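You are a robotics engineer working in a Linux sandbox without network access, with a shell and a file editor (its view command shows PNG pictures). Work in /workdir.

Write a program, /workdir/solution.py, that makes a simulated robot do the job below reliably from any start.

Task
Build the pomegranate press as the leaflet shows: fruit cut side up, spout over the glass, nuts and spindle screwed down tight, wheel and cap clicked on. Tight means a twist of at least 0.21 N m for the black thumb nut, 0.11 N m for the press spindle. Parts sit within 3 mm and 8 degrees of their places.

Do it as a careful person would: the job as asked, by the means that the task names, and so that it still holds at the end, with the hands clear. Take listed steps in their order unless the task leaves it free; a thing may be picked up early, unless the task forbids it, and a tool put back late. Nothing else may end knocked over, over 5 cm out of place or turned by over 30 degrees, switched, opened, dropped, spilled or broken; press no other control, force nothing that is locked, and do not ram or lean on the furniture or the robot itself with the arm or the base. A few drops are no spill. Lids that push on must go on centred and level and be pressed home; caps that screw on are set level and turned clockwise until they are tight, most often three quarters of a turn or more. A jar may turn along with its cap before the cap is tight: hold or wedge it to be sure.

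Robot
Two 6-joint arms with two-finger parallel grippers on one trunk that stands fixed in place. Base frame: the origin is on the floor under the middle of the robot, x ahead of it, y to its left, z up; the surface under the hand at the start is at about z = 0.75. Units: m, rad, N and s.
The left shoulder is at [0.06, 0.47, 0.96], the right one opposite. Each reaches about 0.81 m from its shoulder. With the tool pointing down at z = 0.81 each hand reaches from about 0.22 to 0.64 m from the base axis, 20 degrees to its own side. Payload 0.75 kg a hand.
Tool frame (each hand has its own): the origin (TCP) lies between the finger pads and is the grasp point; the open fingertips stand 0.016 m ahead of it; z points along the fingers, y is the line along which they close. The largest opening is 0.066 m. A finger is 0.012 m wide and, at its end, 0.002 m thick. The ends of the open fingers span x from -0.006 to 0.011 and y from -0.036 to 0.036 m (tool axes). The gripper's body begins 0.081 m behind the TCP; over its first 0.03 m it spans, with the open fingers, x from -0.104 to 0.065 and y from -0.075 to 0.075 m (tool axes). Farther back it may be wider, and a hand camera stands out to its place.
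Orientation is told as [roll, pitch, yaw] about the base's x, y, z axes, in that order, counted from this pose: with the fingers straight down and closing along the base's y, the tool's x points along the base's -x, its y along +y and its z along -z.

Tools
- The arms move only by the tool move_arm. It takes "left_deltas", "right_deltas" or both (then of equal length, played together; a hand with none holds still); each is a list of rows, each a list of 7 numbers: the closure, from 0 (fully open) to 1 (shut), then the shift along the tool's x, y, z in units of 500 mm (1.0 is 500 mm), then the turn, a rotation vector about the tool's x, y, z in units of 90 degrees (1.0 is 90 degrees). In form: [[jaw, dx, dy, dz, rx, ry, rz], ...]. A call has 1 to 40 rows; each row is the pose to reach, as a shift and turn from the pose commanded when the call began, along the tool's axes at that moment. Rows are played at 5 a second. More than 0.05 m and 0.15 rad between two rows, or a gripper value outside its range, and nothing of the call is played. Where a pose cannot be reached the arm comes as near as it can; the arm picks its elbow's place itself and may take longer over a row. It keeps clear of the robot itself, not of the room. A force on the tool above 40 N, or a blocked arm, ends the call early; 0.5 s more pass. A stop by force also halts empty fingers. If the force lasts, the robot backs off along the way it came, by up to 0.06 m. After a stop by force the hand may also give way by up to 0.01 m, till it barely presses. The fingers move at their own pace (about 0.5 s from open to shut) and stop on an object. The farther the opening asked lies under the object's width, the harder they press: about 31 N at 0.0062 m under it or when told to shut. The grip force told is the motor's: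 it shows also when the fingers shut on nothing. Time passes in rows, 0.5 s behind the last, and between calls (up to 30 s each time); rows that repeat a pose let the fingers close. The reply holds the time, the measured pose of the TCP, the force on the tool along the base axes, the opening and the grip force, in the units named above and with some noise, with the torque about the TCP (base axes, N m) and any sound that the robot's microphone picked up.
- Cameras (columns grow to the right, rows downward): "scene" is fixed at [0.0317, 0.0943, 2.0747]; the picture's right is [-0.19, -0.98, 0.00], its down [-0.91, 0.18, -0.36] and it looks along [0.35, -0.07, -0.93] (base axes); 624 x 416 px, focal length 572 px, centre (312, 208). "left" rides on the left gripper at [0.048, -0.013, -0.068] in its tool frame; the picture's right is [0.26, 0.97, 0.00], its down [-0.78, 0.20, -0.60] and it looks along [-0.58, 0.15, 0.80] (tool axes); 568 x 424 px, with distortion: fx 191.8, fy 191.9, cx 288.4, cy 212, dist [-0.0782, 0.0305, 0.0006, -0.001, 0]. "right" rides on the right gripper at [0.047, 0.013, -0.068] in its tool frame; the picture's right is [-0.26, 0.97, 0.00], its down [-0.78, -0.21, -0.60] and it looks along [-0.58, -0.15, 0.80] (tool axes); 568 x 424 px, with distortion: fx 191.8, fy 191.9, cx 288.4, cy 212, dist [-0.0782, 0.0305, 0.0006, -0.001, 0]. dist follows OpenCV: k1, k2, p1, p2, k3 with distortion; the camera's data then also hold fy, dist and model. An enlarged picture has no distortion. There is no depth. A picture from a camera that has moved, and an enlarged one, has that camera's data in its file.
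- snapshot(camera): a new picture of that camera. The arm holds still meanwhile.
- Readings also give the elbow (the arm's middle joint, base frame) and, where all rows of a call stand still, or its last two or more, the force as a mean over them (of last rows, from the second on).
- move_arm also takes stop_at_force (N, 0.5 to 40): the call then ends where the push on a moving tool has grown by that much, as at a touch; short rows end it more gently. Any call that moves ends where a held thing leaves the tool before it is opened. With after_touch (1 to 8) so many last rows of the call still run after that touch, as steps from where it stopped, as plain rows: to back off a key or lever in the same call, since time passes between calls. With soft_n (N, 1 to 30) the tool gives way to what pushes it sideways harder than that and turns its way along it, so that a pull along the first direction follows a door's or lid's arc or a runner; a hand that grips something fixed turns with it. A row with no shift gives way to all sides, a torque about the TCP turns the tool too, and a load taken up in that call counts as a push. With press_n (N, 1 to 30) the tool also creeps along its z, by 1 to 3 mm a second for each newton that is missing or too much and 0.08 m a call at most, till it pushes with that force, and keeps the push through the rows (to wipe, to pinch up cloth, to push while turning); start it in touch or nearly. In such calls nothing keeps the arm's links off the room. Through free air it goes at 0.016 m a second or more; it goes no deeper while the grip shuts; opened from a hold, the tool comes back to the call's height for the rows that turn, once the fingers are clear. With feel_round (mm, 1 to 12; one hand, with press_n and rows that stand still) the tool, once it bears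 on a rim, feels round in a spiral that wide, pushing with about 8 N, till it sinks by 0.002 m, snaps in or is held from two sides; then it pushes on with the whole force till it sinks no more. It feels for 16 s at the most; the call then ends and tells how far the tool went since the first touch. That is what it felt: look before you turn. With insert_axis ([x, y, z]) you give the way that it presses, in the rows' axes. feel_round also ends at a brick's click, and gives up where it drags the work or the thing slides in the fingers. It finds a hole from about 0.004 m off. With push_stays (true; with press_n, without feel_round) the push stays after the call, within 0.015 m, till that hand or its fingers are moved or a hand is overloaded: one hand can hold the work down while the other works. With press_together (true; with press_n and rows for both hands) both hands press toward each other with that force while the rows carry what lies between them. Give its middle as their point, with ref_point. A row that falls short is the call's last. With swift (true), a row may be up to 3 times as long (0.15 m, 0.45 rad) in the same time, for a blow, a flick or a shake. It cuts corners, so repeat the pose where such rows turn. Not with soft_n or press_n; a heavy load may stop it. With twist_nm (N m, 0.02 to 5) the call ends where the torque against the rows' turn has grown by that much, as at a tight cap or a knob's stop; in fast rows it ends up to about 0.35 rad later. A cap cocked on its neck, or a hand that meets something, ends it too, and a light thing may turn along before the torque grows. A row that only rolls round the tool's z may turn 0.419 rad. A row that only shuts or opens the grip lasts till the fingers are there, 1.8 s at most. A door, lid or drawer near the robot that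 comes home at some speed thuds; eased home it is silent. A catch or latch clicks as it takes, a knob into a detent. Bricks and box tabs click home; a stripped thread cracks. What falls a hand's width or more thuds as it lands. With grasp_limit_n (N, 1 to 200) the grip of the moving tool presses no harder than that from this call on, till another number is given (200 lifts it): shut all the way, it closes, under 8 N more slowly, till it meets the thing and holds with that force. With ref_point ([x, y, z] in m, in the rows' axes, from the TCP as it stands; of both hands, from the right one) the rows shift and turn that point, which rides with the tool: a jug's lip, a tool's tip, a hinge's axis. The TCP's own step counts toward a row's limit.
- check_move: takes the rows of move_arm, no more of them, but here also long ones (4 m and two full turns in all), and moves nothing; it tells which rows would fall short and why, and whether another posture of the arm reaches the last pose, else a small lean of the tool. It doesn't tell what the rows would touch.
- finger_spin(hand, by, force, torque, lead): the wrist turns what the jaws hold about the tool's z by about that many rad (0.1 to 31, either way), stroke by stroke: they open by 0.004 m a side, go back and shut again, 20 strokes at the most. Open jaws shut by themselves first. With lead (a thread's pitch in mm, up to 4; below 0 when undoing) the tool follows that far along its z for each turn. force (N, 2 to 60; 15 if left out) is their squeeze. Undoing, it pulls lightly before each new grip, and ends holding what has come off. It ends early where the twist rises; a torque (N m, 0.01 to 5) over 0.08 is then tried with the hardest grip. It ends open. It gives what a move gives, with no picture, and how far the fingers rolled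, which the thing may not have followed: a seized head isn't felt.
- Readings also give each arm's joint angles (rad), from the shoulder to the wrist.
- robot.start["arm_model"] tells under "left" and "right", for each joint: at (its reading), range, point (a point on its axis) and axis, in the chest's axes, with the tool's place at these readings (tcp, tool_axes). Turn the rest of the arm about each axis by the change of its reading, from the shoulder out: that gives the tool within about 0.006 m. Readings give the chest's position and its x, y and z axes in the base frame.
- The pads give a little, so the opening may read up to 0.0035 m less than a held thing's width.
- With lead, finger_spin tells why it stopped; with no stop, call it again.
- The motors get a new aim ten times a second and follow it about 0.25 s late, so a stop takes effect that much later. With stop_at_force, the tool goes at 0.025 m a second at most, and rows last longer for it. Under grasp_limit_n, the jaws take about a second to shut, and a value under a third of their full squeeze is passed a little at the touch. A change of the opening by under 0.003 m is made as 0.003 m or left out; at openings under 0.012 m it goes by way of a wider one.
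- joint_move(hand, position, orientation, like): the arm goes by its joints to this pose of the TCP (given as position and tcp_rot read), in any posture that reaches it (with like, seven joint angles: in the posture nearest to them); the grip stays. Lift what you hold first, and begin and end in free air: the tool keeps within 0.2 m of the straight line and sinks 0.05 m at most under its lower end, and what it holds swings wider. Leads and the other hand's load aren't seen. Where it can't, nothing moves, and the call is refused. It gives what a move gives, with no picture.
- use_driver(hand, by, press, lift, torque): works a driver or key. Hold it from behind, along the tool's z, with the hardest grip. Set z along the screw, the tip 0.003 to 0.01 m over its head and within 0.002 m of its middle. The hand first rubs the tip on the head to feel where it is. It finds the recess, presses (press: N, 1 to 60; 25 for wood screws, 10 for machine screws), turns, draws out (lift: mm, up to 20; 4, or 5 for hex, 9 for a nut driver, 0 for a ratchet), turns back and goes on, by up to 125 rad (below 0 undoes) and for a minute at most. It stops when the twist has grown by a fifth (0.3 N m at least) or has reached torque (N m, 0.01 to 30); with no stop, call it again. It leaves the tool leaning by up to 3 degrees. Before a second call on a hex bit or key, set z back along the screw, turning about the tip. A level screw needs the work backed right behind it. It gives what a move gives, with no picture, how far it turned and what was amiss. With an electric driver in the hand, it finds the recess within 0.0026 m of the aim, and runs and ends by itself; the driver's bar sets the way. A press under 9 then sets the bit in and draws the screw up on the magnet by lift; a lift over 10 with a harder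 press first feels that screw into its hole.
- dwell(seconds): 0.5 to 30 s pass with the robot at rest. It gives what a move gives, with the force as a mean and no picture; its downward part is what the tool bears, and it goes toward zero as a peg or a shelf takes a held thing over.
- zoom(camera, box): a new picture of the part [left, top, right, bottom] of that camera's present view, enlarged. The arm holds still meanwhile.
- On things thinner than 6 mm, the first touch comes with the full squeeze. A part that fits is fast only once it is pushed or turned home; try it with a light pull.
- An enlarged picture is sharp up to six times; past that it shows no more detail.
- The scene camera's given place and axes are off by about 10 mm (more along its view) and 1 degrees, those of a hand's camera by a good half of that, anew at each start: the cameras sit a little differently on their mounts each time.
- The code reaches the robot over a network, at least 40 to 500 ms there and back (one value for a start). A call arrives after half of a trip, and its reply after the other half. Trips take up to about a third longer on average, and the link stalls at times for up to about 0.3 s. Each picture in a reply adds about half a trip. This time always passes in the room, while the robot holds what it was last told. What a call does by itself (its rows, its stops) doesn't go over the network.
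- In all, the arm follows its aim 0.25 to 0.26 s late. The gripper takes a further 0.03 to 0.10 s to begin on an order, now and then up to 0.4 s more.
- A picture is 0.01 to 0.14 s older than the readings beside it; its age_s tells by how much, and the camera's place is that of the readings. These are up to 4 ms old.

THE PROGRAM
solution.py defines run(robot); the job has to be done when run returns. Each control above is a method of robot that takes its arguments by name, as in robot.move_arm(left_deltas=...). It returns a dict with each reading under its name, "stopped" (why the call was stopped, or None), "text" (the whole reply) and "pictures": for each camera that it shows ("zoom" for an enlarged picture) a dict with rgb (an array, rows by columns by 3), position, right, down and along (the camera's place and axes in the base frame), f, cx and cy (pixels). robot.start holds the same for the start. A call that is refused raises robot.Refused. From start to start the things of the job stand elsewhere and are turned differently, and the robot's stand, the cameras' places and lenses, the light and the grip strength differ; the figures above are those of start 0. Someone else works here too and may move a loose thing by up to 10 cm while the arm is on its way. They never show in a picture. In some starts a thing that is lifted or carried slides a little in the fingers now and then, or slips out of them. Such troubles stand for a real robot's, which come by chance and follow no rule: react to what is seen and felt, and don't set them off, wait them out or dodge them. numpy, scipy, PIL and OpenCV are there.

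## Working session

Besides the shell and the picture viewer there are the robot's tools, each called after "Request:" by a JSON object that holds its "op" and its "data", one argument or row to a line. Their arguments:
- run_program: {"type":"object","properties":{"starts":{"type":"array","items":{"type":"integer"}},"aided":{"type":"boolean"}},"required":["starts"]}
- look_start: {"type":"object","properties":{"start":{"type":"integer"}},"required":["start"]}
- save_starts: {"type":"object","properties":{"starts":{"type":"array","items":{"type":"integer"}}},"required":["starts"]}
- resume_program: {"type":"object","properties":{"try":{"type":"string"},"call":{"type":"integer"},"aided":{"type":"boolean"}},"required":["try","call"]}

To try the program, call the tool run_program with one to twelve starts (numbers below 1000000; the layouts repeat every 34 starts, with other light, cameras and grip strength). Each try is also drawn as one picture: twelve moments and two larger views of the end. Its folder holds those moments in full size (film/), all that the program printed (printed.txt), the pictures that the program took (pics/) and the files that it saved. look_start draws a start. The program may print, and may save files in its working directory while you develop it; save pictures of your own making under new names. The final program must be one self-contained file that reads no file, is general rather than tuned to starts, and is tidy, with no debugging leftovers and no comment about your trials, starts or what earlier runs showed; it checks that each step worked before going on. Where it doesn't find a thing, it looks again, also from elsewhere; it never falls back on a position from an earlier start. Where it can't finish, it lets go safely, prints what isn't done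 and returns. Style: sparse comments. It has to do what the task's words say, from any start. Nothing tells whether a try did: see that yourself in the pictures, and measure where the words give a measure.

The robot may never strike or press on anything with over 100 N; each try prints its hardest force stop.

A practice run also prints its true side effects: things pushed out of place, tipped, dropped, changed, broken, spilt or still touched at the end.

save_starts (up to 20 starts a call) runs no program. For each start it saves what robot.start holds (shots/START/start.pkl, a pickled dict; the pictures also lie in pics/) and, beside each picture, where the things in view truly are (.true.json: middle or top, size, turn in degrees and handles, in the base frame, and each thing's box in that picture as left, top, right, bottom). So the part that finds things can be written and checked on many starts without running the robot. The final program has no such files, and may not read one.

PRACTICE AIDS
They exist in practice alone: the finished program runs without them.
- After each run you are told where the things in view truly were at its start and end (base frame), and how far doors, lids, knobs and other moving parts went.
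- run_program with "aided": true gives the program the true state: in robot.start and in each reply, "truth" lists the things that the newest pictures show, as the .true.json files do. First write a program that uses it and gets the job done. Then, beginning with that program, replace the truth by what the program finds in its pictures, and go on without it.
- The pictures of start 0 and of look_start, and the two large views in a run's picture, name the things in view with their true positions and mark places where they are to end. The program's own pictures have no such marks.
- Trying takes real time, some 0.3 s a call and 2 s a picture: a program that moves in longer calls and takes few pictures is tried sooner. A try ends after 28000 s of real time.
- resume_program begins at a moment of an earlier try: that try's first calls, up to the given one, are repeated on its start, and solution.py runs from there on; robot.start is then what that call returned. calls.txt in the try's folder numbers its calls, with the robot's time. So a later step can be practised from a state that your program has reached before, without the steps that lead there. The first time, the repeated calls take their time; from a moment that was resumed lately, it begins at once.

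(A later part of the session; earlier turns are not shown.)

```bash
cd /workdir && grep -E 'seated|TROUBLE|checkpoint|plan |pick ' runs/036_start0/log.txt | cut -c1-190
```

```text
=== checkpoint 67 cpu 7 next glass
pick strainer right az 90 tilt 0 1
=== checkpoint 100 cpu 16 next glass
pick cap left az 60 tilt 0 1
=== checkpoint 136 cpu 26 next glass
=== checkpoint 176 cpu 33 next glass
plan glass [(0.3, True)]
pick glass left az 315 tilt 0 1
seated glass [-0.2 -1.5  4.5] tilt 3.2 yaw 0.0 at [ -0.2 -84.9  20.3] TRUE [  0.9 -82.5] foot 15 tilt 6 yaw 167.0
TROUBLE the glass does not sit right
=== checkpoint 222 cpu 39 next glass
plan glass [(0.2, True)]
pick glass left az 315 tilt 0 1
seated glass [ 0.7 -0.4  0.9] tilt 0.1 yaw 0.0 at [  0.7 -83.8  16.7] TRUE [  1.  -83.5] foot 16 tilt 0 yaw 166.0
=== checkpoint 279 cpu 47 next strainer
plan strainer [(1.0, True)]
pick strainer right az 75 tilt 0 1
seated strainer [-0.2  0.4 -0.9] tilt 0.1 yaw 0.0 at [  0.2 -83.2  44.9] TRUE [  0.9 -82.5] foot 45 tilt 0 yaw 51.0
=== checkpoint 340 cpu 55 next pan
plan pan [(3.7, True)]
pick pan left az 75 tilt 22 -1
seated pan [0.6 0.4 0. ] tilt 0.3 yaw -0.3 at [ 0.6  0.4 72. ] TRUE [0.8 0.5] foot 72 tilt 0 yaw 0.0
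=== checkpoint 399 cpu 63 next disc
plan disc [(6.0, False), (6.2, False), (6.7, False), (6.9, False)]
pick disc left az 150 tilt -41 1
=== checkpoint 438 cpu 70 next disc
plan disc [(3.2, True)]
pick disc left az 300 tilt 0 1
seated disc [ 0.4 -0.4  0. ] tilt 0.3 yaw 0.0 at [ 0.7 -0.1 76. ] TRUE [0.5 0.5] foot 76 tilt 0 yaw 136.0
=== checkpoint 479 cpu 77 next fruit
plan fruit [(0.6, True)]
pick fruit left az 60 tilt -12 1
seated fruit [ 1.5 -0.7  1.6] tilt 0.5 yaw 0.0 at [ 1.9 -0.7 86.6] TRUE [ 1.5 -0.5] foot 85 tilt 0 yaw -120.0
seated fruit [-0.6  0.5  1.7] tilt 0.2 yaw 0.0 at [-0.3  0.4 86.7] TRUE [-0.5  0.5] foot 85 tilt 0 yaw -120.0
=== checkpoint 535 cpu 84 next basket
plan basket [(3.4, True)]
pick basket left az 210 tilt 0 -1
TROUBLE the basket does not go into its place
=== checkpoint 645 cpu 101 next basket
plan basket [(3.2, True)]
pick basket left az 0 tilt 0 1
TROUBLE the basket does not go into its place
=== checkpoint 752 cpu 122 next basket
plan basket [(3.3, True)]
pick basket left az 330 tilt 0 1
seated basket [ 0.7 -0.1  0.2] tilt 0.1 yaw 0.0 at [ 1.1 -0.2 76.2] TRUE [1.5 0.5] foot 76 tilt 0 yaw -5.0
=== checkpoint 801 cpu 131 next plate
plan plate [(0.7, True)]
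pick plate left az 75 tilt -12 1
seated plate [0.9 0.7 0.7] tilt 0.1 yaw 0.0 at [  1.5   0.6 111.9] TRUE [1.5 0.5] foot 112 tilt 0 yaw 156.0
=== checkpoint 859 cpu 141 next column
plan column [(2.0, True), (2.0, True)]
pick column right az 0 tilt -32 1
seated column [-0.7 -0.1  0.8] tilt 0.1 yaw 0.0 at [-72.8  -0.1  16.6] TRUE [-72.5   0.2] foot 16 tilt 0 yaw -59.0
=== checkpoint 906 cpu 147 next column
plan column [(0.9, True)]
pick column right az 270 tilt -12 1
seated column [-0.3  0.5  1.5] tilt 0.1 yaw 0.0 at [71.8  0.5 17.3] TRUE [71.5  0.8] foot 16 tilt 0 yaw 1.0
=== checkpoint 967 cpu 156 next crossbar
plan crossbar [(0.5, True)]
pick crossbar right az 270 tilt -12 1
seated crossbar [-0.5  0.1  0.1] tilt 0.5 yaw -0.0 at [ -0.5   0.1 155.9] TRUE [-0.5  1.5] foot 156 tilt 0 yaw -180.0
=== checkpoint 1020 cpu 164 next washer
plan washer [(4.0, True), (4.0, True)]
pick washer right az 15 tilt -22 1
seated washer [-0.7  0.2  0.7] tilt 0.4 yaw 0.0 at [-72.8   0.2 170.5] TRUE [-72.5   0.2] foot 170 tilt 0 yaw -22.0
=== checkpoint 1063 cpu 172 next washer
plan washer [(3.5, True)]
pick washer right az 180 tilt 0 1
seated washer [-0.3  0.5  0.6] tilt 0.3 yaw 0.0 at [ 71.8   0.5 170.4] TRUE [71.5  1.8] foot 170 tilt 0 yaw 1.0
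=== checkpoint 1107 cpu 180 next nut
plan nut [(1.0, True), (1.1, True)]
pick nut right az 180 tilt -22 1
seated nut [-0.1 -0.1  0.6] tilt 0.2 yaw 0.0 at [-72.2  -0.1 181.9] TRUE [-72.5  -0.8] foot 181 tilt 0 yaw -33.0
=== checkpoint 1160 cpu 189 next nut
seated nut [ 0.1 -0.5  0.6] tilt 0.6 yaw 0.0 at [-72.   -0.5 174.4] TRUE [-72.    0.5] foot 174 tilt 0 yaw -32.0
=== checkpoint 1231 cpu 193 next nut
plan nut [(0.8, True)]
pick nut right az 285 tilt -12 1
seated nut [-0.  -0.   0.3] tilt 0.4 yaw 0.0 at [ 72.1  -0.  181.6] TRUE [72.  -0.5] foot 181 tilt 0 yaw 165.0
=== checkpoint 1271 cpu 200 next nut
seated nut [ 0.1 -0.1  0.6] tilt 0.4 yaw 0.0 at [ 72.2  -0.1 174.4] TRUE [71.5  0.8] foot 174 tilt 0 yaw 154.0
=== checkpoint 1339 cpu 204 next spindle
plan spindle [(5.2, True), (6.1, False), (6.6, False), (7.1, False)]
pick spindle right az 195 tilt -85 1
seated spindle [-0.5 -0.9  0.4] tilt 0.8 yaw 0.0 at [ -0.8  -0.9 154.6] TRUE [-0.5  0.5] foot 153 tilt 0 yaw -128.0
=== checkpoint 1402 cpu 216 next spindle
seated spindle [-1.6  0.3  0.9] tilt 1.6 yaw 0.0 at [ -1.9   0.4 144.9] TRUE [-0.5  0.5] foot 143 tilt 0 yaw -128.0
=== checkpoint 1464 cpu 219 next wheel
plan wheel [(0.4, True)]
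pick wheel right az 345 tilt -12 1
TROUBLE the wheel does not sit in the fingers as it should
=== checkpoint 1509 cpu 224 next wheel
TROUBLE the wheel does not sit in the fingers as it should
=== checkpoint 1512 cpu 225 next wheel
TROUBLE the wheel does not sit in the fingers as it should
=== checkpoint 1514 cpu 226 next wheel
TROUBLE the wheel does not sit in the fingers as it should
=== checkpoint 1516 cpu 228 next wheel
TROUBLE the wheel does not sit in the fingers as it should
=== checkpoint 1519 cpu 229 next wheel
TROUBLE the wheel does not sit in the fingers as it should
=== checkpoint 1521 cpu 231 next wheel
TROUBLE the wheel does not sit in the fingers as it should
=== checkpoint 1523 cpu 232 next wheel
```

View /workdir/runs/036_start0/film.png

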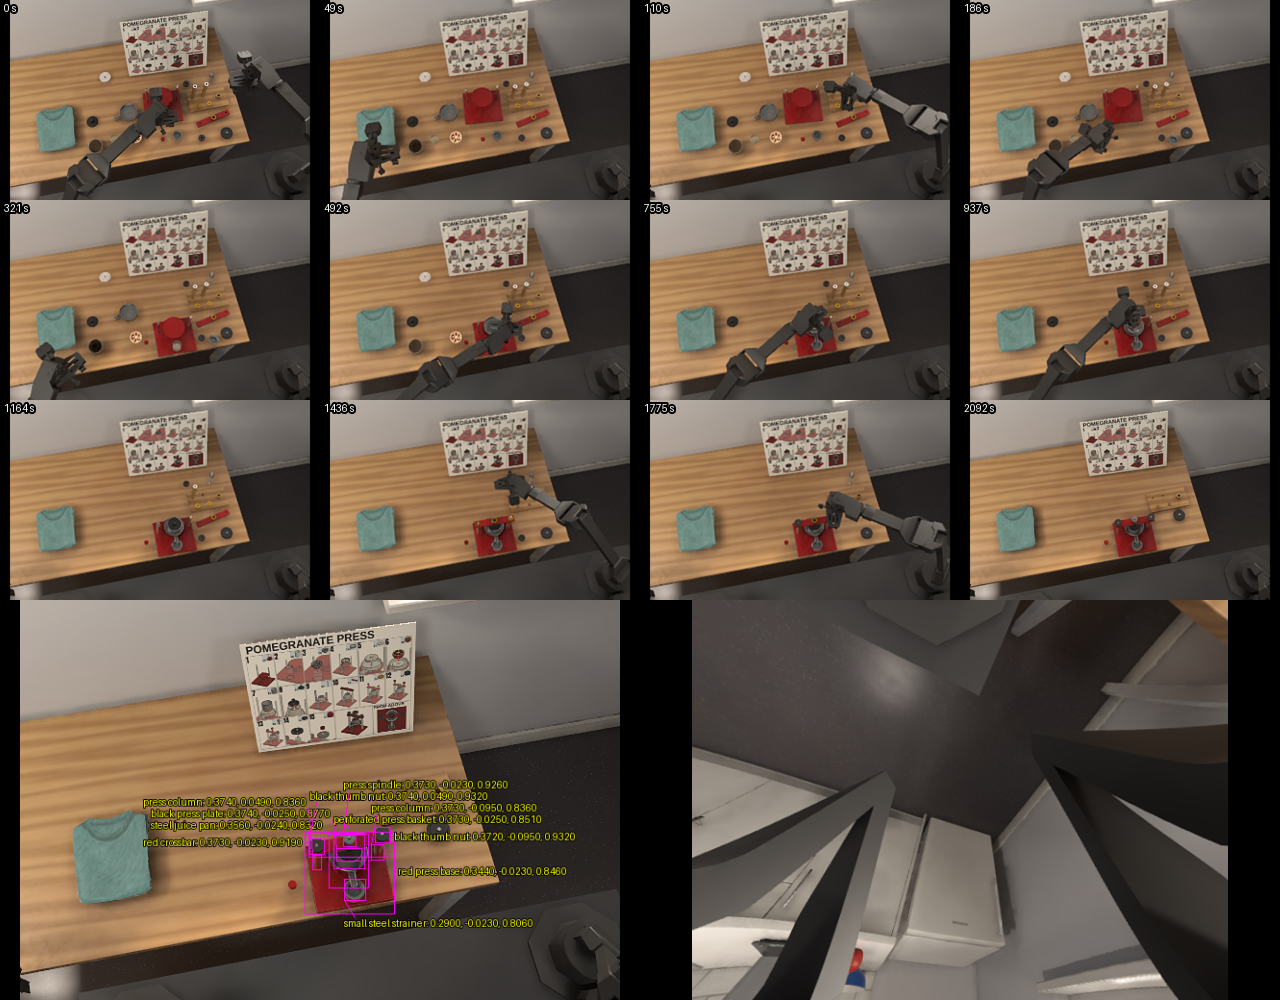

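```bash
cd /workdir && sed -n '/checkpoint 1464/,/checkpoint 1514/p' runs/036_start0/log.txt | cut -c1-250; tail -5 runs/036_start0/log.txt
```

```text
=== checkpoint 1464 cpu 219 next wheel
    right [ 267.5 -298.2 1040.6] w 65.7 F [3.9 3.3 1.4] 
    right [ 147.  -620.6 1076.4] w 65.7 F [-1.2  3.4 -1.7] 
  [k 237]
  base 0.58 [0.  0.2 0.9 0.  0.1 0.3]
  rack 0.76 [-1.6 -0.8 -0.1 -0.  -0.   0.5]
plan wheel [(0.4, True)]
pick wheel right az 345 tilt -12 1
    right [ 311.1 -289.   802.4] w 65.7 F [0.7 0.7 2.1] 
  [k 238]
  sight wheel score 0.75 n 451 surprise 0.6 [-2.8 -0.6  0.8 -0.   0.  -0. ]
    right [ 311.1 -289.   802.4] w 65.7 F [0.5 0.5 3. ] 
    right [ 305.8 -284.2  786.1] w 65.7 F [0.6 0.1 1.9] 
    right [ 306.1 -283.   781. ] w 65.7 F [-4.6 -2.3  1.6] 
    right [ 307.9 -282.5  782.4] w 65.7 F [ 3.   1.8 -3.8] 
    right [ 308.8 -282.4  781.9] w 65.7 F [-1.6  0.7 -1.2] 
settle 2 [ 1.3  0.3  4.2  0.3 -0.5 -0.4]
    right [ 309.2 -283.3  771.1] w 65.7 F [0.9 0.6 3. ] 
    right [ 308.7 -283.9  768.5] w 65.7 F [-3.3 -2.3  3.8] 
    right [ 310.  -282.6  770.1] w 65.7 F [ 2.3  1.7 -4.7] 
    right [ 309.5 -282.8  770.7] w 65.7 F [ 1.6  0.4 -5.6] 
    right [ 309.  -282.6  770.9] w 65.7 F [ 1.7  0.5 -4.4] 
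settle 3 [ 1.1  0.5  1.1  0.2 -0.4  0.1]
    right [ 309.9 -281.6  772.2] w 56.6 F [ 0.9  1.3 -0.3] 
    right [ 308.6 -282.4  782.5] w 56.6 F [ 0.4  0.1 -4.8] 
  vantage 0.54 [-22. -44.  15.]
    right [ 342.8 -104.4  999.1] w 56.6 F [-5.1 -5.3 -3. ] 
    right [352.2 -74.2 999.7] w 56.6 F [-5.5 -6.9 -1.8] 
  [k 239]
  sight wheel score 0.70 n 475 surprise 1.1 [ 0.4 -0.8  1.3 -0.3 -0.1  0. ]
  [k 240]
  [k 241]
  sight press score 0.57 n 2026 surprise 0.2 [ 0.   0.1  0.6 -0.  -0.1 -0. ]
    right [374.1 -29.7 983. ] w 56.6 F [-6.8 -8.9 -3.6] 
    right [372.8 -28.4 980.3] w 56.6 F [5.1 5.3 0. ] 
    right [372.8 -28.6 979.4] w 56.6 F [8.9 9.5 4.5] 
    right [372.8 -28.6 979.4] w 56.6 F [6.  8.  3.1] 
    right [372.3 -29.3 976.1] w 56.6 F [ 8.8 11.6  1.3] 
    right [372.2 -29.6 978.2] w 56.6 F [ 1.5  0.2 -4.2] 
settle 4 [ 0.1  0.3  3.1  0.2 -0.2 -0.2]
    right [372.5 -29.7 971.5] w 56.6 F [ 8.6 10.8  1.3] 
  sink [ 0.2 -0.4 -1.2 -0.   0.2  0.1]
    right [372.7 -29.5 971. ] w 56.6 F [ 2.2  1.5 14. ] 
  press 12 at [ -0.6   0.9 200.3] [ 2.2  1.5 14. ] 
    right [372.6 -29.2 968.7] w 56.6 F [-4.5 -6.5 22.5] heard: snap
  press 20 at [ -1.2   0.8 198.1] [-4.5 -6.5 22.5] heard: snap
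    right [369.7 -21.2 932.8] w 47.9 F [-6.6 -7.4 17.7] 
  press 28 at [ -9.2  -2.4 162.2] [-6.6 -7.4 17.7] 
    right [377.3 -33.3 962.7] w 47.9 F [-6.7 -8.7 -1.8] heard: pop
  vantage 0.54 [-22. -44.  15.]
    right [351.8 -73.4 987.5] w 47.9 F [6.8 8.4 0.4] 
  wider 0.06 0.07 n 427 397 [  7.2 -11.    8.    5.2  -1.1   0.8]
  [k 242]
  sight wheel score 0.06 n 427 surprise 0.7 [-0.2  0.3  0.1 -1.8 -0.8  0. ]
TROUBLE the wheel does not sit in the fingers as it should
=== checkpoint 1509 cpu 224 next wheel
    right [ 385.9 -228.   800.7] w 47.9 F [0.9 0.7 3.2] 
  wider 0.06 0.08 n 440 406 [  6.4  -4.1   0.2  -3.6 -15.7   0.7]
  [k 243]
  sight wheel score 0.06 n 440 surprise 3.0 [ 0.5  0.1 -0.4  0.3  3.7 -0. ]
TROUBLE the wheel does not sit in the fingers as it should
=== checkpoint 1512 cpu 225 next wheel
    right [ 391.5 -273.6  795.7] w 47.9 F [ 5.   3.3 -5.5] 
  wider 0.06 0.08 n 423 385 [  9.2   1.1   6.4   6.2 -25.5  -0.2]
  [k 244]
  sight wheel score 0.06 n 423 surprise 2.2 [ 0.6  0.6 -0.2 -0.8  2.7  0. ]
TROUBLE the wheel does not sit in the fingers as it should
=== checkpoint 1514 cpu 226 next wheel
    right [ 393.  -269.9  790.9] w 65.7 F [ 1.9  0.7 -4.5] 
    left [ 148.1  619.6 1080.3] w 65.7 F [0.1 2.  0.8] 
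    right [ 301.5 -569.6 1095.4] w 65.7 F [ 3.9 -2.4  2.3] 
    right [ 148.9 -619.7 1078.6] w 65.7 F [ 0.8 -3.4  3.3] 
FINISHED ['wheel', 'cap']
```

```bash
cd /workdir && cat src/c_models.py
```

```text
# ---------------------------------------------------------------- the things

def rounded_plate(x, y, z, fillet):
    levels = ((0, fillet), (0.3 * fillet, 0.3 * fillet), (fillet, 0))
    solids = [Hull([corner for a, b in levels for corner in itertools.product(
        (x[0] + a, x[1] - a), (y[0] + a, y[1] - a), (z[0] + b, z[1] - b))], sharp=False)]
    for (low, high), across, axis in ((x, y, 0), (y, x, 1)):
        profile = [(0, low + fillet), (fillet, low + fillet), (fillet, high - fillet), (0, high - fillet)]
        for side, level in itertools.product((across[0] + fillet, across[1] - fillet), (z[0] + fillet, z[1] - fillet)):
            at, R = ((0, side, level), ry(90 * DEG)) if axis == 0 else ((side, 0, level), rx(-90 * DEG))
            solids.append(Lathe(profile, at, R, faint=range(4)))
    return solids


@functools.lru_cache(64)
def fingers(opening, pad=0.0):
    """Both fingers in the tool's frame; with a pad they are enlarged, to mask what they hide."""
    half, solids = opening / MM / 2, []
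    for side in (-1, 1):
        tip = [(x, side * (half + y), 15.5 + pad) for x in (-1.6 - pad, 8.4 + pad) for y in (-pad, 1.8 + pad)]
        foot = [(x, side * (half + y), -40) for x in (-22 - pad, 18.9 + pad) for y in (5.5 - pad, 26.4 + pad)]
        solids.append(Hull(tip + foot))
        solids.append(box((-30, 27), (side * (half + 5), side * (half + 28)), (-62, -40), sharp=False))
    return Shape(*solids)


ROD_X, RING_Y = 72.1, -83.4
TAB = np.array([(x, y, z) for x, z in ((46.8, 72), (51.6, 72), (51.6, 79), (49.6, 79), (46.8, 76)) for y in (-6, 6)])
BASE = Shape(
    *rounded_plate((-94.9, 94.9), (-112.8, 55.4), (3.2, 15.8), 3.9),
    Lathe([(0, 15.8), (35.9, 15.8), (27.9, 23.9), (27.9, 66), (52, 66), (52, 72), (0, 72)]),
    Lathe([(21.3, 15.8), (24.8, 15.8), (24.8, 19.9), (21.3, 19.9)], (0, RING_Y, 0)),
    *[Lathe([(0, 15.8), (3.9, 15.8), (3.9, 191), (2.8, 192.2), (0, 192.2)], (x, 0, 0)) for x in (-ROD_X, ROD_X)],
    *[Hull(TAB @ rz(a * DEG).T) for a in (45, 135, 225, 315)])
RACK = Shape(box((-99.7, 99.7), (-51.8, 51.8), (0, 9.8)),
             Lathe([(6.8, 10), (13, 10), (13, 33.4), (12.4, 34), (6.8, 34)], (55.3, 0.4, 0), faint=(0,)))
RACK_SEATS = {"washer": [(-60, -28, 18), (0, -28, 18)], "column": [(-75, 25.5, 10), (-20, 25.5, 10)]}
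HOLDER = (55.3, 0.4, 10)


def post(radius, low, high, x=0.0, y=0.0, wall=0.0):
    """An obstacle is a row of: middle, half sizes, corner radius, wall (0 if solid), bottom and top."""
    return np.array([x, y, 0, 0, radius, wall, low, high]) * MM


def block(x, y, low, high):
    return np.array([np.mean(x), np.mean(y), (x[1] - x[0]) / 2, (y[1] - y[0]) / 2, 0, 0, low, high]) * MM


class Kind:
    """What a thing looks like, the room it takes and where it is gripped; lengths in mm.

    It is gripped `width` wide at the height `at`, on its axis or, by a wall, `aside` from it.
    `symmetry` is the turn after which it looks the same, 0 for a round thing; `marks` show how it is turned.
    """

    def __init__(self, shape, room, width=0, at=0, aside=0, spare=9, force=200, symmetry=0, marks=()):
        self.shape, self.room, self.force, self.symmetry = shape, np.array(room), force, symmetry
        self.marks = np.reshape(marks, (-1, 3)) * MM
        self.width, self.at, self.aside = width * MM, at * MM, aside * MM
        self.open, self.ajar = min(width + 2 * spare, 66) * MM, min(width + (5 if width > 50 else 9), 66) * MM
        self.top = self.room[:, 7].max()
        self.radius = (norm(np.abs(self.room[:, :2]) + self.room[:, 2:4]) + self.room[:, 4]).max()
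        ring = np.array([heading(a) for a in np.arange(12) * math.tau / 12])[:, :2]
        self.skins = []
        for x, y, hx, hy, r, _, low, high in self.room:
            plan = [(u, v) for u in np.linspace(-hx, hx, 2 + int(hx * 150)) for v in np.linspace(-hy, hy, 2 + int(hy * 150))]
            levels = np.linspace(low, high, 2 + int((high - low) * 60))
            self.skins.append(np.array([(x + u, y + v, z) for z in levels for u, v in (ring * r if r else plan)]))
        self.skin = np.vstack(self.skins)


def turned(profile, clear=False, **options):
    return Shape(Lathe(profile, **options), clear=clear)


KINDS = {
    "base": Kind(BASE, [block((-95, 95), (-113, 56), 0, 16), post(52, 16, 72), post(25, 16, 20, y=RING_Y),
                        post(5, 16, 192, -ROD_X), post(5, 16, 192, ROD_X),
                        *[post(6, 72, 79, x, y) for x in (-35, 35) for y in (-35, 35)]], symmetry=math.tau),
    "rack": Kind(RACK, [block((-100, 100), (-52, 52), 0, 10), post(13, 10, 34, 55.3),
                        *[post(5, 10, 21, x, y) for x, y, _ in RACK_SEATS["washer"]],
                        *[post(4, 10, 50, x, y) for x, y, _ in RACK_SEATS["column"]]], symmetry=math.tau),
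    "glass": Kind(turned([(0, 0), (20, 0), (19.85, 41.3), (19, 42), (18.2, 41.3), (17, 7.3), (0, 7.3)], clear=True),
                  [post(20, 0, 42)], 40, 31, force=15),
    "strainer": Kind(turned([(0, 0), (14, 0), (16.5, 12), (24.5, 12), (24.5, 15.3), (24.6, 21.4), (24, 22), (22, 22),
                             (21.4, 21.5), (21.4, 17), (16.7, 16), (16.2, 15.3), (15.6, 13.1), (13.1, 0.5), (0, 0.5)],
                            faint=(1, 2, 9), rough=(1,)),
                     [post(16.5, 0, 12), post(24.6, 12, 22)], 49, 18, force=20),
    "pan": Kind(Shape(Lathe([(0, 0), (45.5, 0), (46, 2.5), (46, 19.4), (45.5, 20), (43.6, 20), (43.1, 19.4), (43.1, 4),
                             (4.1, 4), (4.1, 8.6), (2.4, 10.1), (0, 10.1)], faint=(1, 7)),
                      box((-7.85, -5.6), (-80, -45.5), (4.7, 12)), box((5.6, 7.85), (-80, -45.5), (4.7, 12)),
                      box((-7.85, 7.85), (-80, -45.5), (3.1, 4.7))),
                [post(46, 0, 4), post(46, 0, 20, wall=3), post(4, 4, 10), block((-8, 8), (-80, -46), 3, 12)],
                3, 12, aside=44.5, spare=7, symmetry=math.tau, marks=[(0, -60, 12), (0, -80, 8)]),
    "disc": Kind(turned([(5, 0), (29, 0.5), (29, 8.5), (28.5, 9), (5.5, 9), (5, 8.5)]), [post(29, 0, 9)], 58, 7.5),
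    "fruit": Kind(turned([(0, 0), (14, 0), (21, 4.2), (25.8, 10.7), (28, 18), (28.1, 26.2), (0, 26.2)], faint=(1, 2, 3, 4)),
                  [post(22, 0, 8), post(28, 8, 27)], 56, 22, force=6),
    "basket": Kind(turned([(30.5, 0.3), (34, 0.4), (34, 49.4), (33.45, 50), (31, 50), (30.5, 49.4)]),
                   [post(34, 0, 50, wall=3.5)], 3.5, 44, aside=32.25, spare=7),
    "plate": Kind(turned([(0, 0), (29, 0.2), (29, 4.9), (28.1, 6), (9, 6), (9, 29.1), (8, 30), (0, 30)]),
                  [post(29, 0, 6), post(9, 6, 30)], 18, 20),
    "column": Kind(turned([(4.4, 0), (9.5, 0.5), (9.5, 139.3), (8.9, 140), (5.1, 140), (4.35, 139.2)], faint=(0,)),
                   [post(9.5, 0, 140)], 19, 120),
    "crossbar": Kind(Shape(box((-88, 88), (-13.85, 13.85), (0.2, 13.8)),
                           *[Lathe([(0, 13.8), (4.6, 13.8), (4.6, 13.81), (0, 13.81)], (x, 0, 0), faint=(1,)) for x in (-ROD_X, ROD_X)],
                           Lathe([(6.45, 13.8), (13, 13.8), (13, 25.4), (12.4, 26), (7.05, 26), (6.45, 25.4)], faint=(0,))),
                     [block((-88, 88), (-14, 14), 0, 14), post(13, 14, 26)], 26, 21.5, symmetry=math.pi,
                     marks=[(-ROD_X - 8, 0, 14), (ROD_X + 8, 0, 14)]),
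    "washer": Kind(turned([(4.55, 0), (12, 0.45), (12, 3.4), (11.5, 4), (5.1, 4), (4.55, 3.4)], faint=(0,)),
                   [post(12, 0, 4)], 24, 4.5, spare=6),
    "nut": Kind(turned([(4.3, 0), (9, 0), (9, 5.3), (16, 5.3), (16, 15.4), (15.4, 16), (4.9, 16), (4.3, 15.4)], faint=(0, 2)),
                [post(9, 0, 5), post(16.3, 5, 16)], 32, 11),
    "spindle": Kind(turned([(0, 0), (3.8, 0), (5.4, 3), (5.4, 38), (12.3, 38), (13, 38.7), (13, 53.3), (12.3, 54),
                            (4, 54), (4, 64), (3, 65), (0, 65)], faint=(2, 3, 4, 8)),
                    [post(6, 0, 38), post(13, 38, 54), post(4, 54, 65)], 26, 46),
    "wheel": Kind(turned([(0, 0), (9, 0), (9, 5), (29.1, 5), (29.1, 12.9), (27.1, 15), (23, 15), (21, 13), (5, 13), (5, 18.8),
                          (4, 20), (0, 20)], faint=(1, 2)),
                  [post(9, 0, 5), post(29.2, 5, 15), post(5, 15, 20)], 58, 10.5),
    "cap": Kind(turned([(0, 0), (10.1, 0.3), (10.2, 11.5), (7.25, 14.5), (0, 14.5)]), [post(10.3, 0, 15)], 20, 8),
}
LOADED_RACK = Shape(*RACK.solids, *[Lathe(KINDS[name].shape.solids[0].profile / MM, at, faint=(0,))
                                    for name, seats in RACK_SEATS.items() for at in seats])


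class Thing:
    """A thing whose pose is kept in the room's frame or in that of its parent: another thing or an arm."""

    def __init__(self, name, T=None):
        self.name, self.kind, self.pose = name, KINDS[name], T
        self.parent = self.seat = None

    @property
    def T(self):
        return self.pose if self.parent is None else self.parent.T @ self.pose

    @T.setter
    def T(self, T):
        self.pose = T if self.parent is None else inv(self.parent.T) @ T

    @property
    def holder(self):
        return None if self.parent is None or isinstance(self.parent, Thing) else self.parent

    def mount(self, parent, pose=None):
        T = self.T
        self.parent, self.pose = parent, pose
        if pose is None:
            self.T = T

    def askew(self):
        """By how much a thing that is not round is turned on its parent."""
        return math.remainder(yaw_of(self.pose), self.kind.symmetry) if self.kind.symmetry else 0.0

    def lose(self, why="is not where it was"):
        self.pose = self.parent = None
        raise Trouble(f"the {self.name} {why}")

    def obstacles(self, T=None):
        """The thing's obstacle rows in the room, each followed by the cosine and sine of its turn."""
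        T, rows = self.T if T is None else T, []
        for x, y, hx, hy, r, wall, low, high in self.kind.room:
            ends, yaw = apply(T, [(x, y, low), (x, y, high)]), yaw_of(T)
            if tilt_of(T) > 8 * DEG:
                run = ends[1] - ends[0]
                girth = r + math.hypot(hx, hy)
                slope = girth * math.sin(tilt_of(T))
                hx, hy, r, wall, yaw = norm(run[:2]) / 2 + girth * abs(T[2, 2]), girth, 0, 0, math.atan2(run[1], run[0])
                ends[:, 2] = ends[:, 2].min() - slope, ends[:, 2].max() + slope
            rows.append([*ends.mean(0)[:2], hx, hy, r, wall, *ends[:, 2], math.cos(yaw), math.sin(yaw)])
        return np.array(rows)
```

```bash
cd /workdir && sed -n '/checkpoint 535/,/checkpoint 645/p' runs/036_start0/log.txt | grep -v '^    [lr]' | cut -c1-150 | head -60; sed -n '/checkpoint 752/,/checkpoint 801/p' runs/036_start0/log.txt | grep -v '^    [lr]' | grep -v '\[k'| cut -c1-150 | tail -16
```

```text
=== checkpoint 535 cpu 84 next basket
  [k 86]
  base 0.65 [-1.4  0.3  1.  -0.   0.   0. ]
  rack 0.75 [ 0.1 -0.1 -0.2  0.   0.  -0. ]
plan basket [(3.4, True)]
pick basket left az 210 tilt 0 -1
  [k 87]
  sight basket score 0.69 n 515 surprise 2.2 [-1.3  0.4  1.4  0.2 -0.2 -0. ]
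settle 2 [-0.8  0.3 -0.2  0.2  0.2 -0.1]
settle 3 [ 0.2 -0.1  0.7 -0.1 -0.1 -0.2]
  vantage 0.64 [  0. -22.  15.]
  [k 88]
  sight basket score 0.74 n 326 surprise 4.4 [ 2.3  1.8  0.4  0.  -0.1 -0. ]
  [k 89]
  [k 90]
  sight press score 0.60 n 2177 surprise 4.1 [-0.1  2.2  2.   0.3 -0.5  0. ]
settle 4 [ 0.4 -0.5  1.4  0.1 -0.1  0.2]
  sink [ 0.6 -0.3  5.9 -0.4 -0.1 -0.2]
  vantage 0.65 [  0. -22.  15.]
  [k 91]
  sight basket score 0.74 n 319 surprise 0.1 [ 0.1 -0.2  0.3 -0.1 -0.3 -0. ]
  [k 92]
  [k 93]
  sight press score 0.53 n 2202 surprise 4.2 [ 0.  -0.2  2.3  0.4 -0.5 -0. ]
settle 4 [-0.   0.2  0.4  0.2 -0.  -0. ]
  sink [ 0.3  0.3  6.3 -0.5 -0.3  0. ]
  vantage 0.62 [-22.   0.  15.]
  [k 94]
  sight basket score 0.71 n 320 surprise 0.0 [ 0.1 -0.   0.1 -0.1 -0.1  0. ]
  [k 95]
  [k 96]
  sight press score 0.53 n 2191 surprise 2.6 [-0.3 -0.   2.   0.3 -0.4 -0.1]
settle 4 [-0.5 -0.  -0.  -0.  -0.1  0. ]
  sink [ 1.6 -1.2  6.9 -0.7 -0.3  0. ]
  vantage 0.66 [  0. -22.  15.]
  [k 97]
  sight basket score 0.74 n 320 surprise 0.0 [-0.1  0.2 -0.1  0.2  0.1  0. ]
  [k 98]
  [k 99]
  sight press score 0.54 n 2220 surprise 4.1 [ 0.4  0.2  2.2  0.4 -0.5  0.1]
settle 1 [ 0.3  0.  -0.4 -0.5 -0.   0.1]
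  sink [ 0.3 -1.   7.2 -0.7 -0.3 -0.1]
  vantage 0.66 [  0. -22.  15.]
  [k 100]
  sight basket score 0.74 n 319 surprise 0.0 [-0.  0.  0.  0.  0.  0.]
  [k 101]
  [k 102]
  sight press score 0.54 n 2246 surprise 4.3 [ 0.  -0.2  2.1  0.4 -0.5 -0. ]
settle 1 [-0.1  0.5  0.1  0.1 -0.1  0.1]
  sink [ 0.6 -0.9  7.  -0.4 -0.2 -0.1]
  vantage 0.62 [-22.   0.  15.]
  [k 103]
  sight basket score 0.72 n 319 surprise 0.0 [ 0.1 -0.1  0.1 -0.2 -0.2 -0. ]
  [k 104]
  [k 105]
  sight press score 0.53 n 2375 surprise 2.6 [-0.3 -0.1  1.9  0.3 -0.4 -0.1]
settle 4 [-0.5  0.3  0.7  0.2  0.1  0.1]
  sink [ 0.7 -0.9  6.6 -0.5 -0.4 -0.1]
  vantage 0.66 [  0. -22.  15.]
  [k 106]
pick basket left az 330 tilt 0 1
  sight basket score 0.73 n 444 surprise 2.6 [-0.5  0.1  2.4 -0.1  0.1  0. ]
settle 1 [ 0.2  0.2  2.3 -0.   0.   0. ]
settle 0 [-0.3  0.2 -1.  -0.4 -0.1  0. ]
settle 1 [ 0.4 -0.6  2.4 -0.3 -0.3  0. ]
  vantage 0.69 [22.  0. 15.]
  sight basket score 0.71 n 381 surprise 2.2 [-2.1 -0.6 -0.4  0.2  0.3 -0. ]
  sight press score 0.54 n 2862 surprise 2.1 [ 0.6 -0.2  2.2 -0.3  0.1 -0. ]
settle 4 [ 0.2 -0.2  0.4  0.1 -0.1 -0. ]
  sink [ 0.6  0.   3.2 -0.2 -0.2 -0. ]
  sink [ 1.2 -1.   5.2 -0.6 -0.4 -0. ]
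settle 2 [-0.2  0.2 -0.8  0.3  0.2 -0.1]
  sight press score 0.56 n 1703 surprise 1.7 [-0.   0.1  2.  -0.3  0.   0. ]
  sight basket score 0.67 n 455 surprise 0.2 [-0.1 -0.7  0.3 -0.  -0.1  0. ]
seated basket [ 0.7 -0.1  0.2] tilt 0.1 yaw 0.0 at [ 1.1 -0.2 76.2] TRUE [1.5 0.5] foot 76 tilt 0 yaw -5.0
=== checkpoint 801 cpu 131 next plate
```

```bash
cd /workdir && for s in 3 7; do grep -E 'seated|TROUBLE|plan ' runs/036_start$s/log.txt | cut -c1-150 | uniq; done
```

```text
plan glass [(0.2, True)]
seated glass [-0.3  0.6  1.1] tilt 0.2 yaw 0.0 at [ -0.3 -82.8  16.9] TRUE [  0.2 -82.6] foot 16 tilt 0 yaw -171.0
plan strainer [(3.6, True)]
seated strainer [-0.7 -0.5 -0.9] tilt 0.1 yaw 0.0 at [ -0.8 -83.5  44.9] TRUE [ -0.8 -83.6] foot 45 tilt 0 yaw 92.0
plan pan [(3.8, True)]
seated pan [-0.3  0.7  0.2] tilt 0.3 yaw 3.2 at [-0.3  0.7 72.2] TRUE [-0.6  1.4] foot 72 tilt 0 yaw 5.0
seated pan [-0.2 -1.   0.1] tilt 0.2 yaw 2.2 at [-0.2 -1.  72.1] TRUE [-1.1 -0.5] foot 72 tilt 0 yaw 3.0
plan disc [(2.8, True)]
seated disc [ 0.9 -0.4  0.2] tilt 0.2 yaw 0.0 at [ 0.8 -1.  76.2] TRUE [0.  0.6] foot 76 tilt 0 yaw 70.0
plan fruit [(0.5, True)]
seated fruit [-1.  -1.3  1.7] tilt 0.2 yaw 0.0 at [-0.6 -1.8 86.7] TRUE [-1.  -0.4] foot 85 tilt 0 yaw 68.0
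seated fruit [-1.8 -0.1  1.6] tilt 0.1 yaw 0.0 at [-1.4 -0.6 86.6] TRUE [-2.   0.7] foot 85 tilt 0 yaw 68.0
seated fruit [ 0.7 -0.6  1.6] tilt 0.3 yaw 0.0 at [ 1.1 -1.1 86.6] TRUE [0.  0.6] foot 85 tilt 0 yaw 68.0
plan basket [(3.2, True)]
seated basket [ 0.9  0.2 -0.5] tilt 0.8 yaw 0.0 at [ 1.3 -0.3 75.5] TRUE [0.  0.6] foot 76 tilt 0 yaw 19.0
plan plate [(0.4, True)]
seated plate [0.4 0.1 0.2] tilt 0.8 yaw 0.0 at [  1.1  -0.  111.4] TRUE [0.1 1.6] foot 112 tilt 0 yaw -103.0
plan column [(2.9, True), (3.0, True)]
seated column [-0.2 -0.1  1.2] tilt 0.5 yaw 0.0 at [-72.3  -0.1  17. ] TRUE [-73.1   0.7] foot 16 tilt 0 yaw -45.0
plan column [(1.2, True)]
seated column [-0.2  0.1  0.6] tilt 0.5 yaw 0.0 at [71.9  0.1 16.4] TRUE [71.2  0.6] foot 16 tilt 0 yaw 7.0
plan crossbar [(1.4, True)]
seated crossbar [-0.5 -1.3  0.2] tilt 0.7 yaw -0.1 at [ -0.5  -1.3 156. ] TRUE [-1.   0.6] foot 156 tilt 0 yaw -180.0
plan washer [(5.5, True), (5.5, True), (8.8, False), (8.8, False)]
TROUBLE the press is not where it was
TROUBLE there is no place to put the washer down
plan glass [(0.3, True)]
seated glass [-0.5  1.   1. ] tilt 0.1 yaw 0.0 at [ -0.5 -82.4  16.8] TRUE [  0.2 -82.6] foot 16 tilt 0 yaw 58.0
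plan strainer [(0.8, True)]
seated strainer [-0.7  0.5 -0.9] tilt 0.1 yaw 0.0 at [ -1.  -82.4  44.9] TRUE [ -0.8 -82.5] foot 45 tilt 0 yaw -150.0
plan pan [(3.6, True)]
seated pan [0.9 0.2 0.3] tilt 0.3 yaw 3.4 at [ 0.9  0.2 72.3] TRUE [0.4 0.4] foot 72 tilt 0 yaw 4.0
seated pan [0.6 0.4 0.1] tilt 0.3 yaw -0.8 at [ 0.6  0.4 72.1] TRUE [0.9 0.5] foot 72 tilt 0 yaw -1.0
plan disc [(2.8, True)]
seated disc [0.5 1.1 0.3] tilt 0.1 yaw 0.0 at [ 0.8  1.2 76.3] TRUE [0.6 1.5] foot 76 tilt 0 yaw -120.0
plan fruit [(0.5, True)]
seated fruit [-1.2  1.7  1.4] tilt 0.1 yaw 0.0 at [-0.8  2.3 86.4] TRUE [-0.4  2.6] foot 85 tilt 0 yaw -138.0
seated fruit [-0.   0.1  1.4] tilt 0.1 yaw 0.0 at [ 0.3  0.7 86.4] TRUE [0.5 0.5] foot 85 tilt 0 yaw -138.0
plan basket [(3.1, True)]
seated basket [0.6 2.6 0.5] tilt 0.6 yaw 0.0 at [ 1.   3.2 76.5] TRUE [0.7 3.5] foot 76 tilt 0 yaw 47.0
seated basket [ 1.5 -0.5  0.5] tilt 0.4 yaw 0.0 at [ 1.9  0.1 76.5] TRUE [1.5 0.5] foot 76 tilt 0 yaw 43.0
seated basket [ 0.2 -1.1  0.5] tilt 0.5 yaw 0.0 at [ 0.6 -0.5 76.5] TRUE [ 0.5 -0.5] foot 76 tilt 0 yaw 40.0
plan plate [(0.5, True)]
seated plate [-0.2  0.7  1.2] tilt 0.2 yaw 0.0 at [  0.    0.5 112.4] TRUE [-0.5  0.6] foot 112 tilt 0 yaw 32.0
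plan column [(2.7, True), (2.8, True)]
seated column [-0.8 -0.   0.3] tilt 0.1 yaw 0.0 at [-72.9  -0.   16.1] TRUE [-72.6   0.3] foot 16 tilt 0 yaw -21.0
plan column [(1.3, True)]
seated column [ 0.9 -0.7  1.8] tilt 0.8 yaw 0.0 at [73.  -0.7 17.6] TRUE [71.6  0.8] foot 16 tilt 0 yaw 31.0
plan crossbar [(1.0, True)]
seated crossbar [-1.   0.5  0.8] tilt 0.5 yaw -0.3 at [ -1.    0.5 156.6] TRUE [-0.5  0.6] foot 156 tilt 0 yaw -180.0
plan washer [(5.0, True), (5.0, True)]
seated washer [-0.6  0.5 -0.5] tilt 0.1 yaw 0.0 at [-72.7   0.5 169.3] TRUE [-72.6   0.3] foot 170 tilt 0 yaw 20.0
plan washer [(3.5, True)]
TROUBLE the right arm cannot go there
TROUBLE there is no place to put the washer down
```

```bash
cd /workdir && sed -n '/plan washer/,$p' runs/036_start3/log.txt | cut -c1-150 | head -50; echo; awk '/plan washer/{n++} n==2' runs/036_start7/log.txt | cut -c1-150 | tail -32 | head -22
```

```text
plan washer [(5.5, True), (5.5, True), (8.8, False), (8.8, False)]
pick washer right az 15 tilt -32 1
    right [ 360.1 -373.2  881.7] w 65.5 F [-5.1  0.5 -0.2] 
    right [ 472.9 -262.   804.2] w 65.5 F [-6.  -1.9  1.9] 
  [k 122]
  sight washer score 0.89 n 254 surprise 3.2 [-3.1 -1.   2.4  0.4  0.5 -0. ]
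    right [ 472.9 -261.6  804.1] w 35.5 F [-7.4 -2.1  2. ] 
    right [ 469.5 -260.1  791.3] w 35.5 F [2.6 0.4 2.2] 
    right [ 470.3 -261.   790.7] w 35.5 F [ 4.4  1.3 -0.8] 
settle 1 [-0.6 -0.6  0.7 -0.2 -0.2 -0.1]
    right [ 469.2 -261.8  780.9] w 35.5 F [2.  0.7 3. ] 
    right [ 468.5 -262.   780.3] w 35.5 F [ 6.   1.1 -3. ] 
    right [ 468.5 -262.   780.3] w 35.5 F [ 5.3  1.8 -2.9] 
    right [ 468.3 -262.   780.4] w 35.5 F [ 4.5  1.1 -3.8] 
    right [ 469.4 -261.7  783.4] w 35.5 F [ 5.2  1.4 -3.8] 
settle 3 [ 0.3  0.2  0.9  0.  -0.4  0.2]
    right [ 469.3 -262.1  783.5] w 21.1 F [ 5.5  1.7 -0.7] 
    right [ 469.6 -261.9  796.2] w 21.1 F [ 5.   1.7 -5.9] 
  vantage 0.72 [ -0. -44.  15.]
    right [382.7  24.8 973.7] w 21.1 F [-5.3 -6.9 -0.3] 
    right [377.5  64.1 979.1] w 21.1 F [-7.3 -8.4 -2. ] 
  [k 123]
  sight washer score 0.89 n 214 surprise 1.1 [-0.3 -1.4  0.2  0.6 -0.1 -0. ]
  [k 124]
  [k 125]
  sight press score 0.60 n 806 surprise 1.8 [-0.9  1.5  1.3  0.3  0.3 -0.2]
    right [377.5 109.  962. ] w 21.1 F [ -8.  -11.8  -3.8] 
    right [377.3 108.7 962.8] w 21.1 F [ 0.6 -1.3 -1.4] 
    right [376.3 109.1 956.9] w 21.1 F [6.2 9.5 1.7] 
    right [376.5 109.6 957. ] w 21.1 F [ 9.  13.8  4.4] 
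    right [375.9 108.7 957. ] w 21.1 F [ 9.1 14.2  4.5] 
settle 4 [-0.  -0.4  1.3 -0.3 -0.2  0.1]
    right [375.8 108.6 956.7] w 21.1 F [ 7.3 10.5  7.3] 
  sink [-0.   0.4  6.9  0.6 -0.1 -0.1]
    right [374.8 107.6 958.6] w 21.1 F [ -6.7 -11.3  -2.1] 
  vantage 0.72 [ -0. -44.  15.]
    right [375.9  70.  979.6] w 21.1 F [14.4 23.3  0.8] 
  [k 126]
  sight washer score 0.89 n 214 surprise 0.0 [ 0.   0.2  0.1  0.3 -0.1  0. ]
  [k 127]
  [k 128]
  sight press score 0.15 n 837 surprise 6.2 [-2.8 -1.   2.9  0.1 -0.1  0.4]
TROUBLE the press is not where it was
=== checkpoint 708 cpu 122 next washer
TROUBLE there is no place to put the washer down
=== checkpoint 708 cpu 122 next washer
TROUBLE there is no place to put the washer down
=== checkpoint 708 cpu 122 next washer
TROUBLE there is no place to put the washer down
=== checkpoint 708 cpu 122 next washer

    right [379.4 -41.8 963.8] w 21.3 F [-6.6 -8.7 -3.4] 
  vantage 0.82 [-0. 22. 15.]
    right [382.4 -20.3 982.2] w 21.3 F [ -7.7 -12.2  -4. ] 
  wider 0.39 0.80 n 269 255 [ 0.2  0.3  1.3  9.5 -1.4 -1.4]
  [k 129]
  sight washer score 0.80 n 255 surprise 3.1 [ 0.   0.5  1.7 20.5  1.  -0.3]
  [k 130]
  [k 131]
  sight press score 0.55 n 1733 surprise 1.3 [ 0.  -0.1  0.5  0.3  0.3  0.1]
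TROUBLE the right arm cannot go there
=== checkpoint 887 cpu 111 next washer
TROUBLE there is no place to put the washer down
=== checkpoint 887 cpu 111 next washer
TROUBLE there is no place to put the washer down
=== checkpoint 887 cpu 111 next washer
TROUBLE there is no place to put the washer down
=== checkpoint 887 cpu 111 next washer
TROUBLE there is no place to put the washer down
=== checkpoint 887 cpu 111 next washer
TROUBLE there is no place to put the washer down
=== checkpoint 887 cpu 111 next washer
TROUBLE there is no place to put the washer down
```

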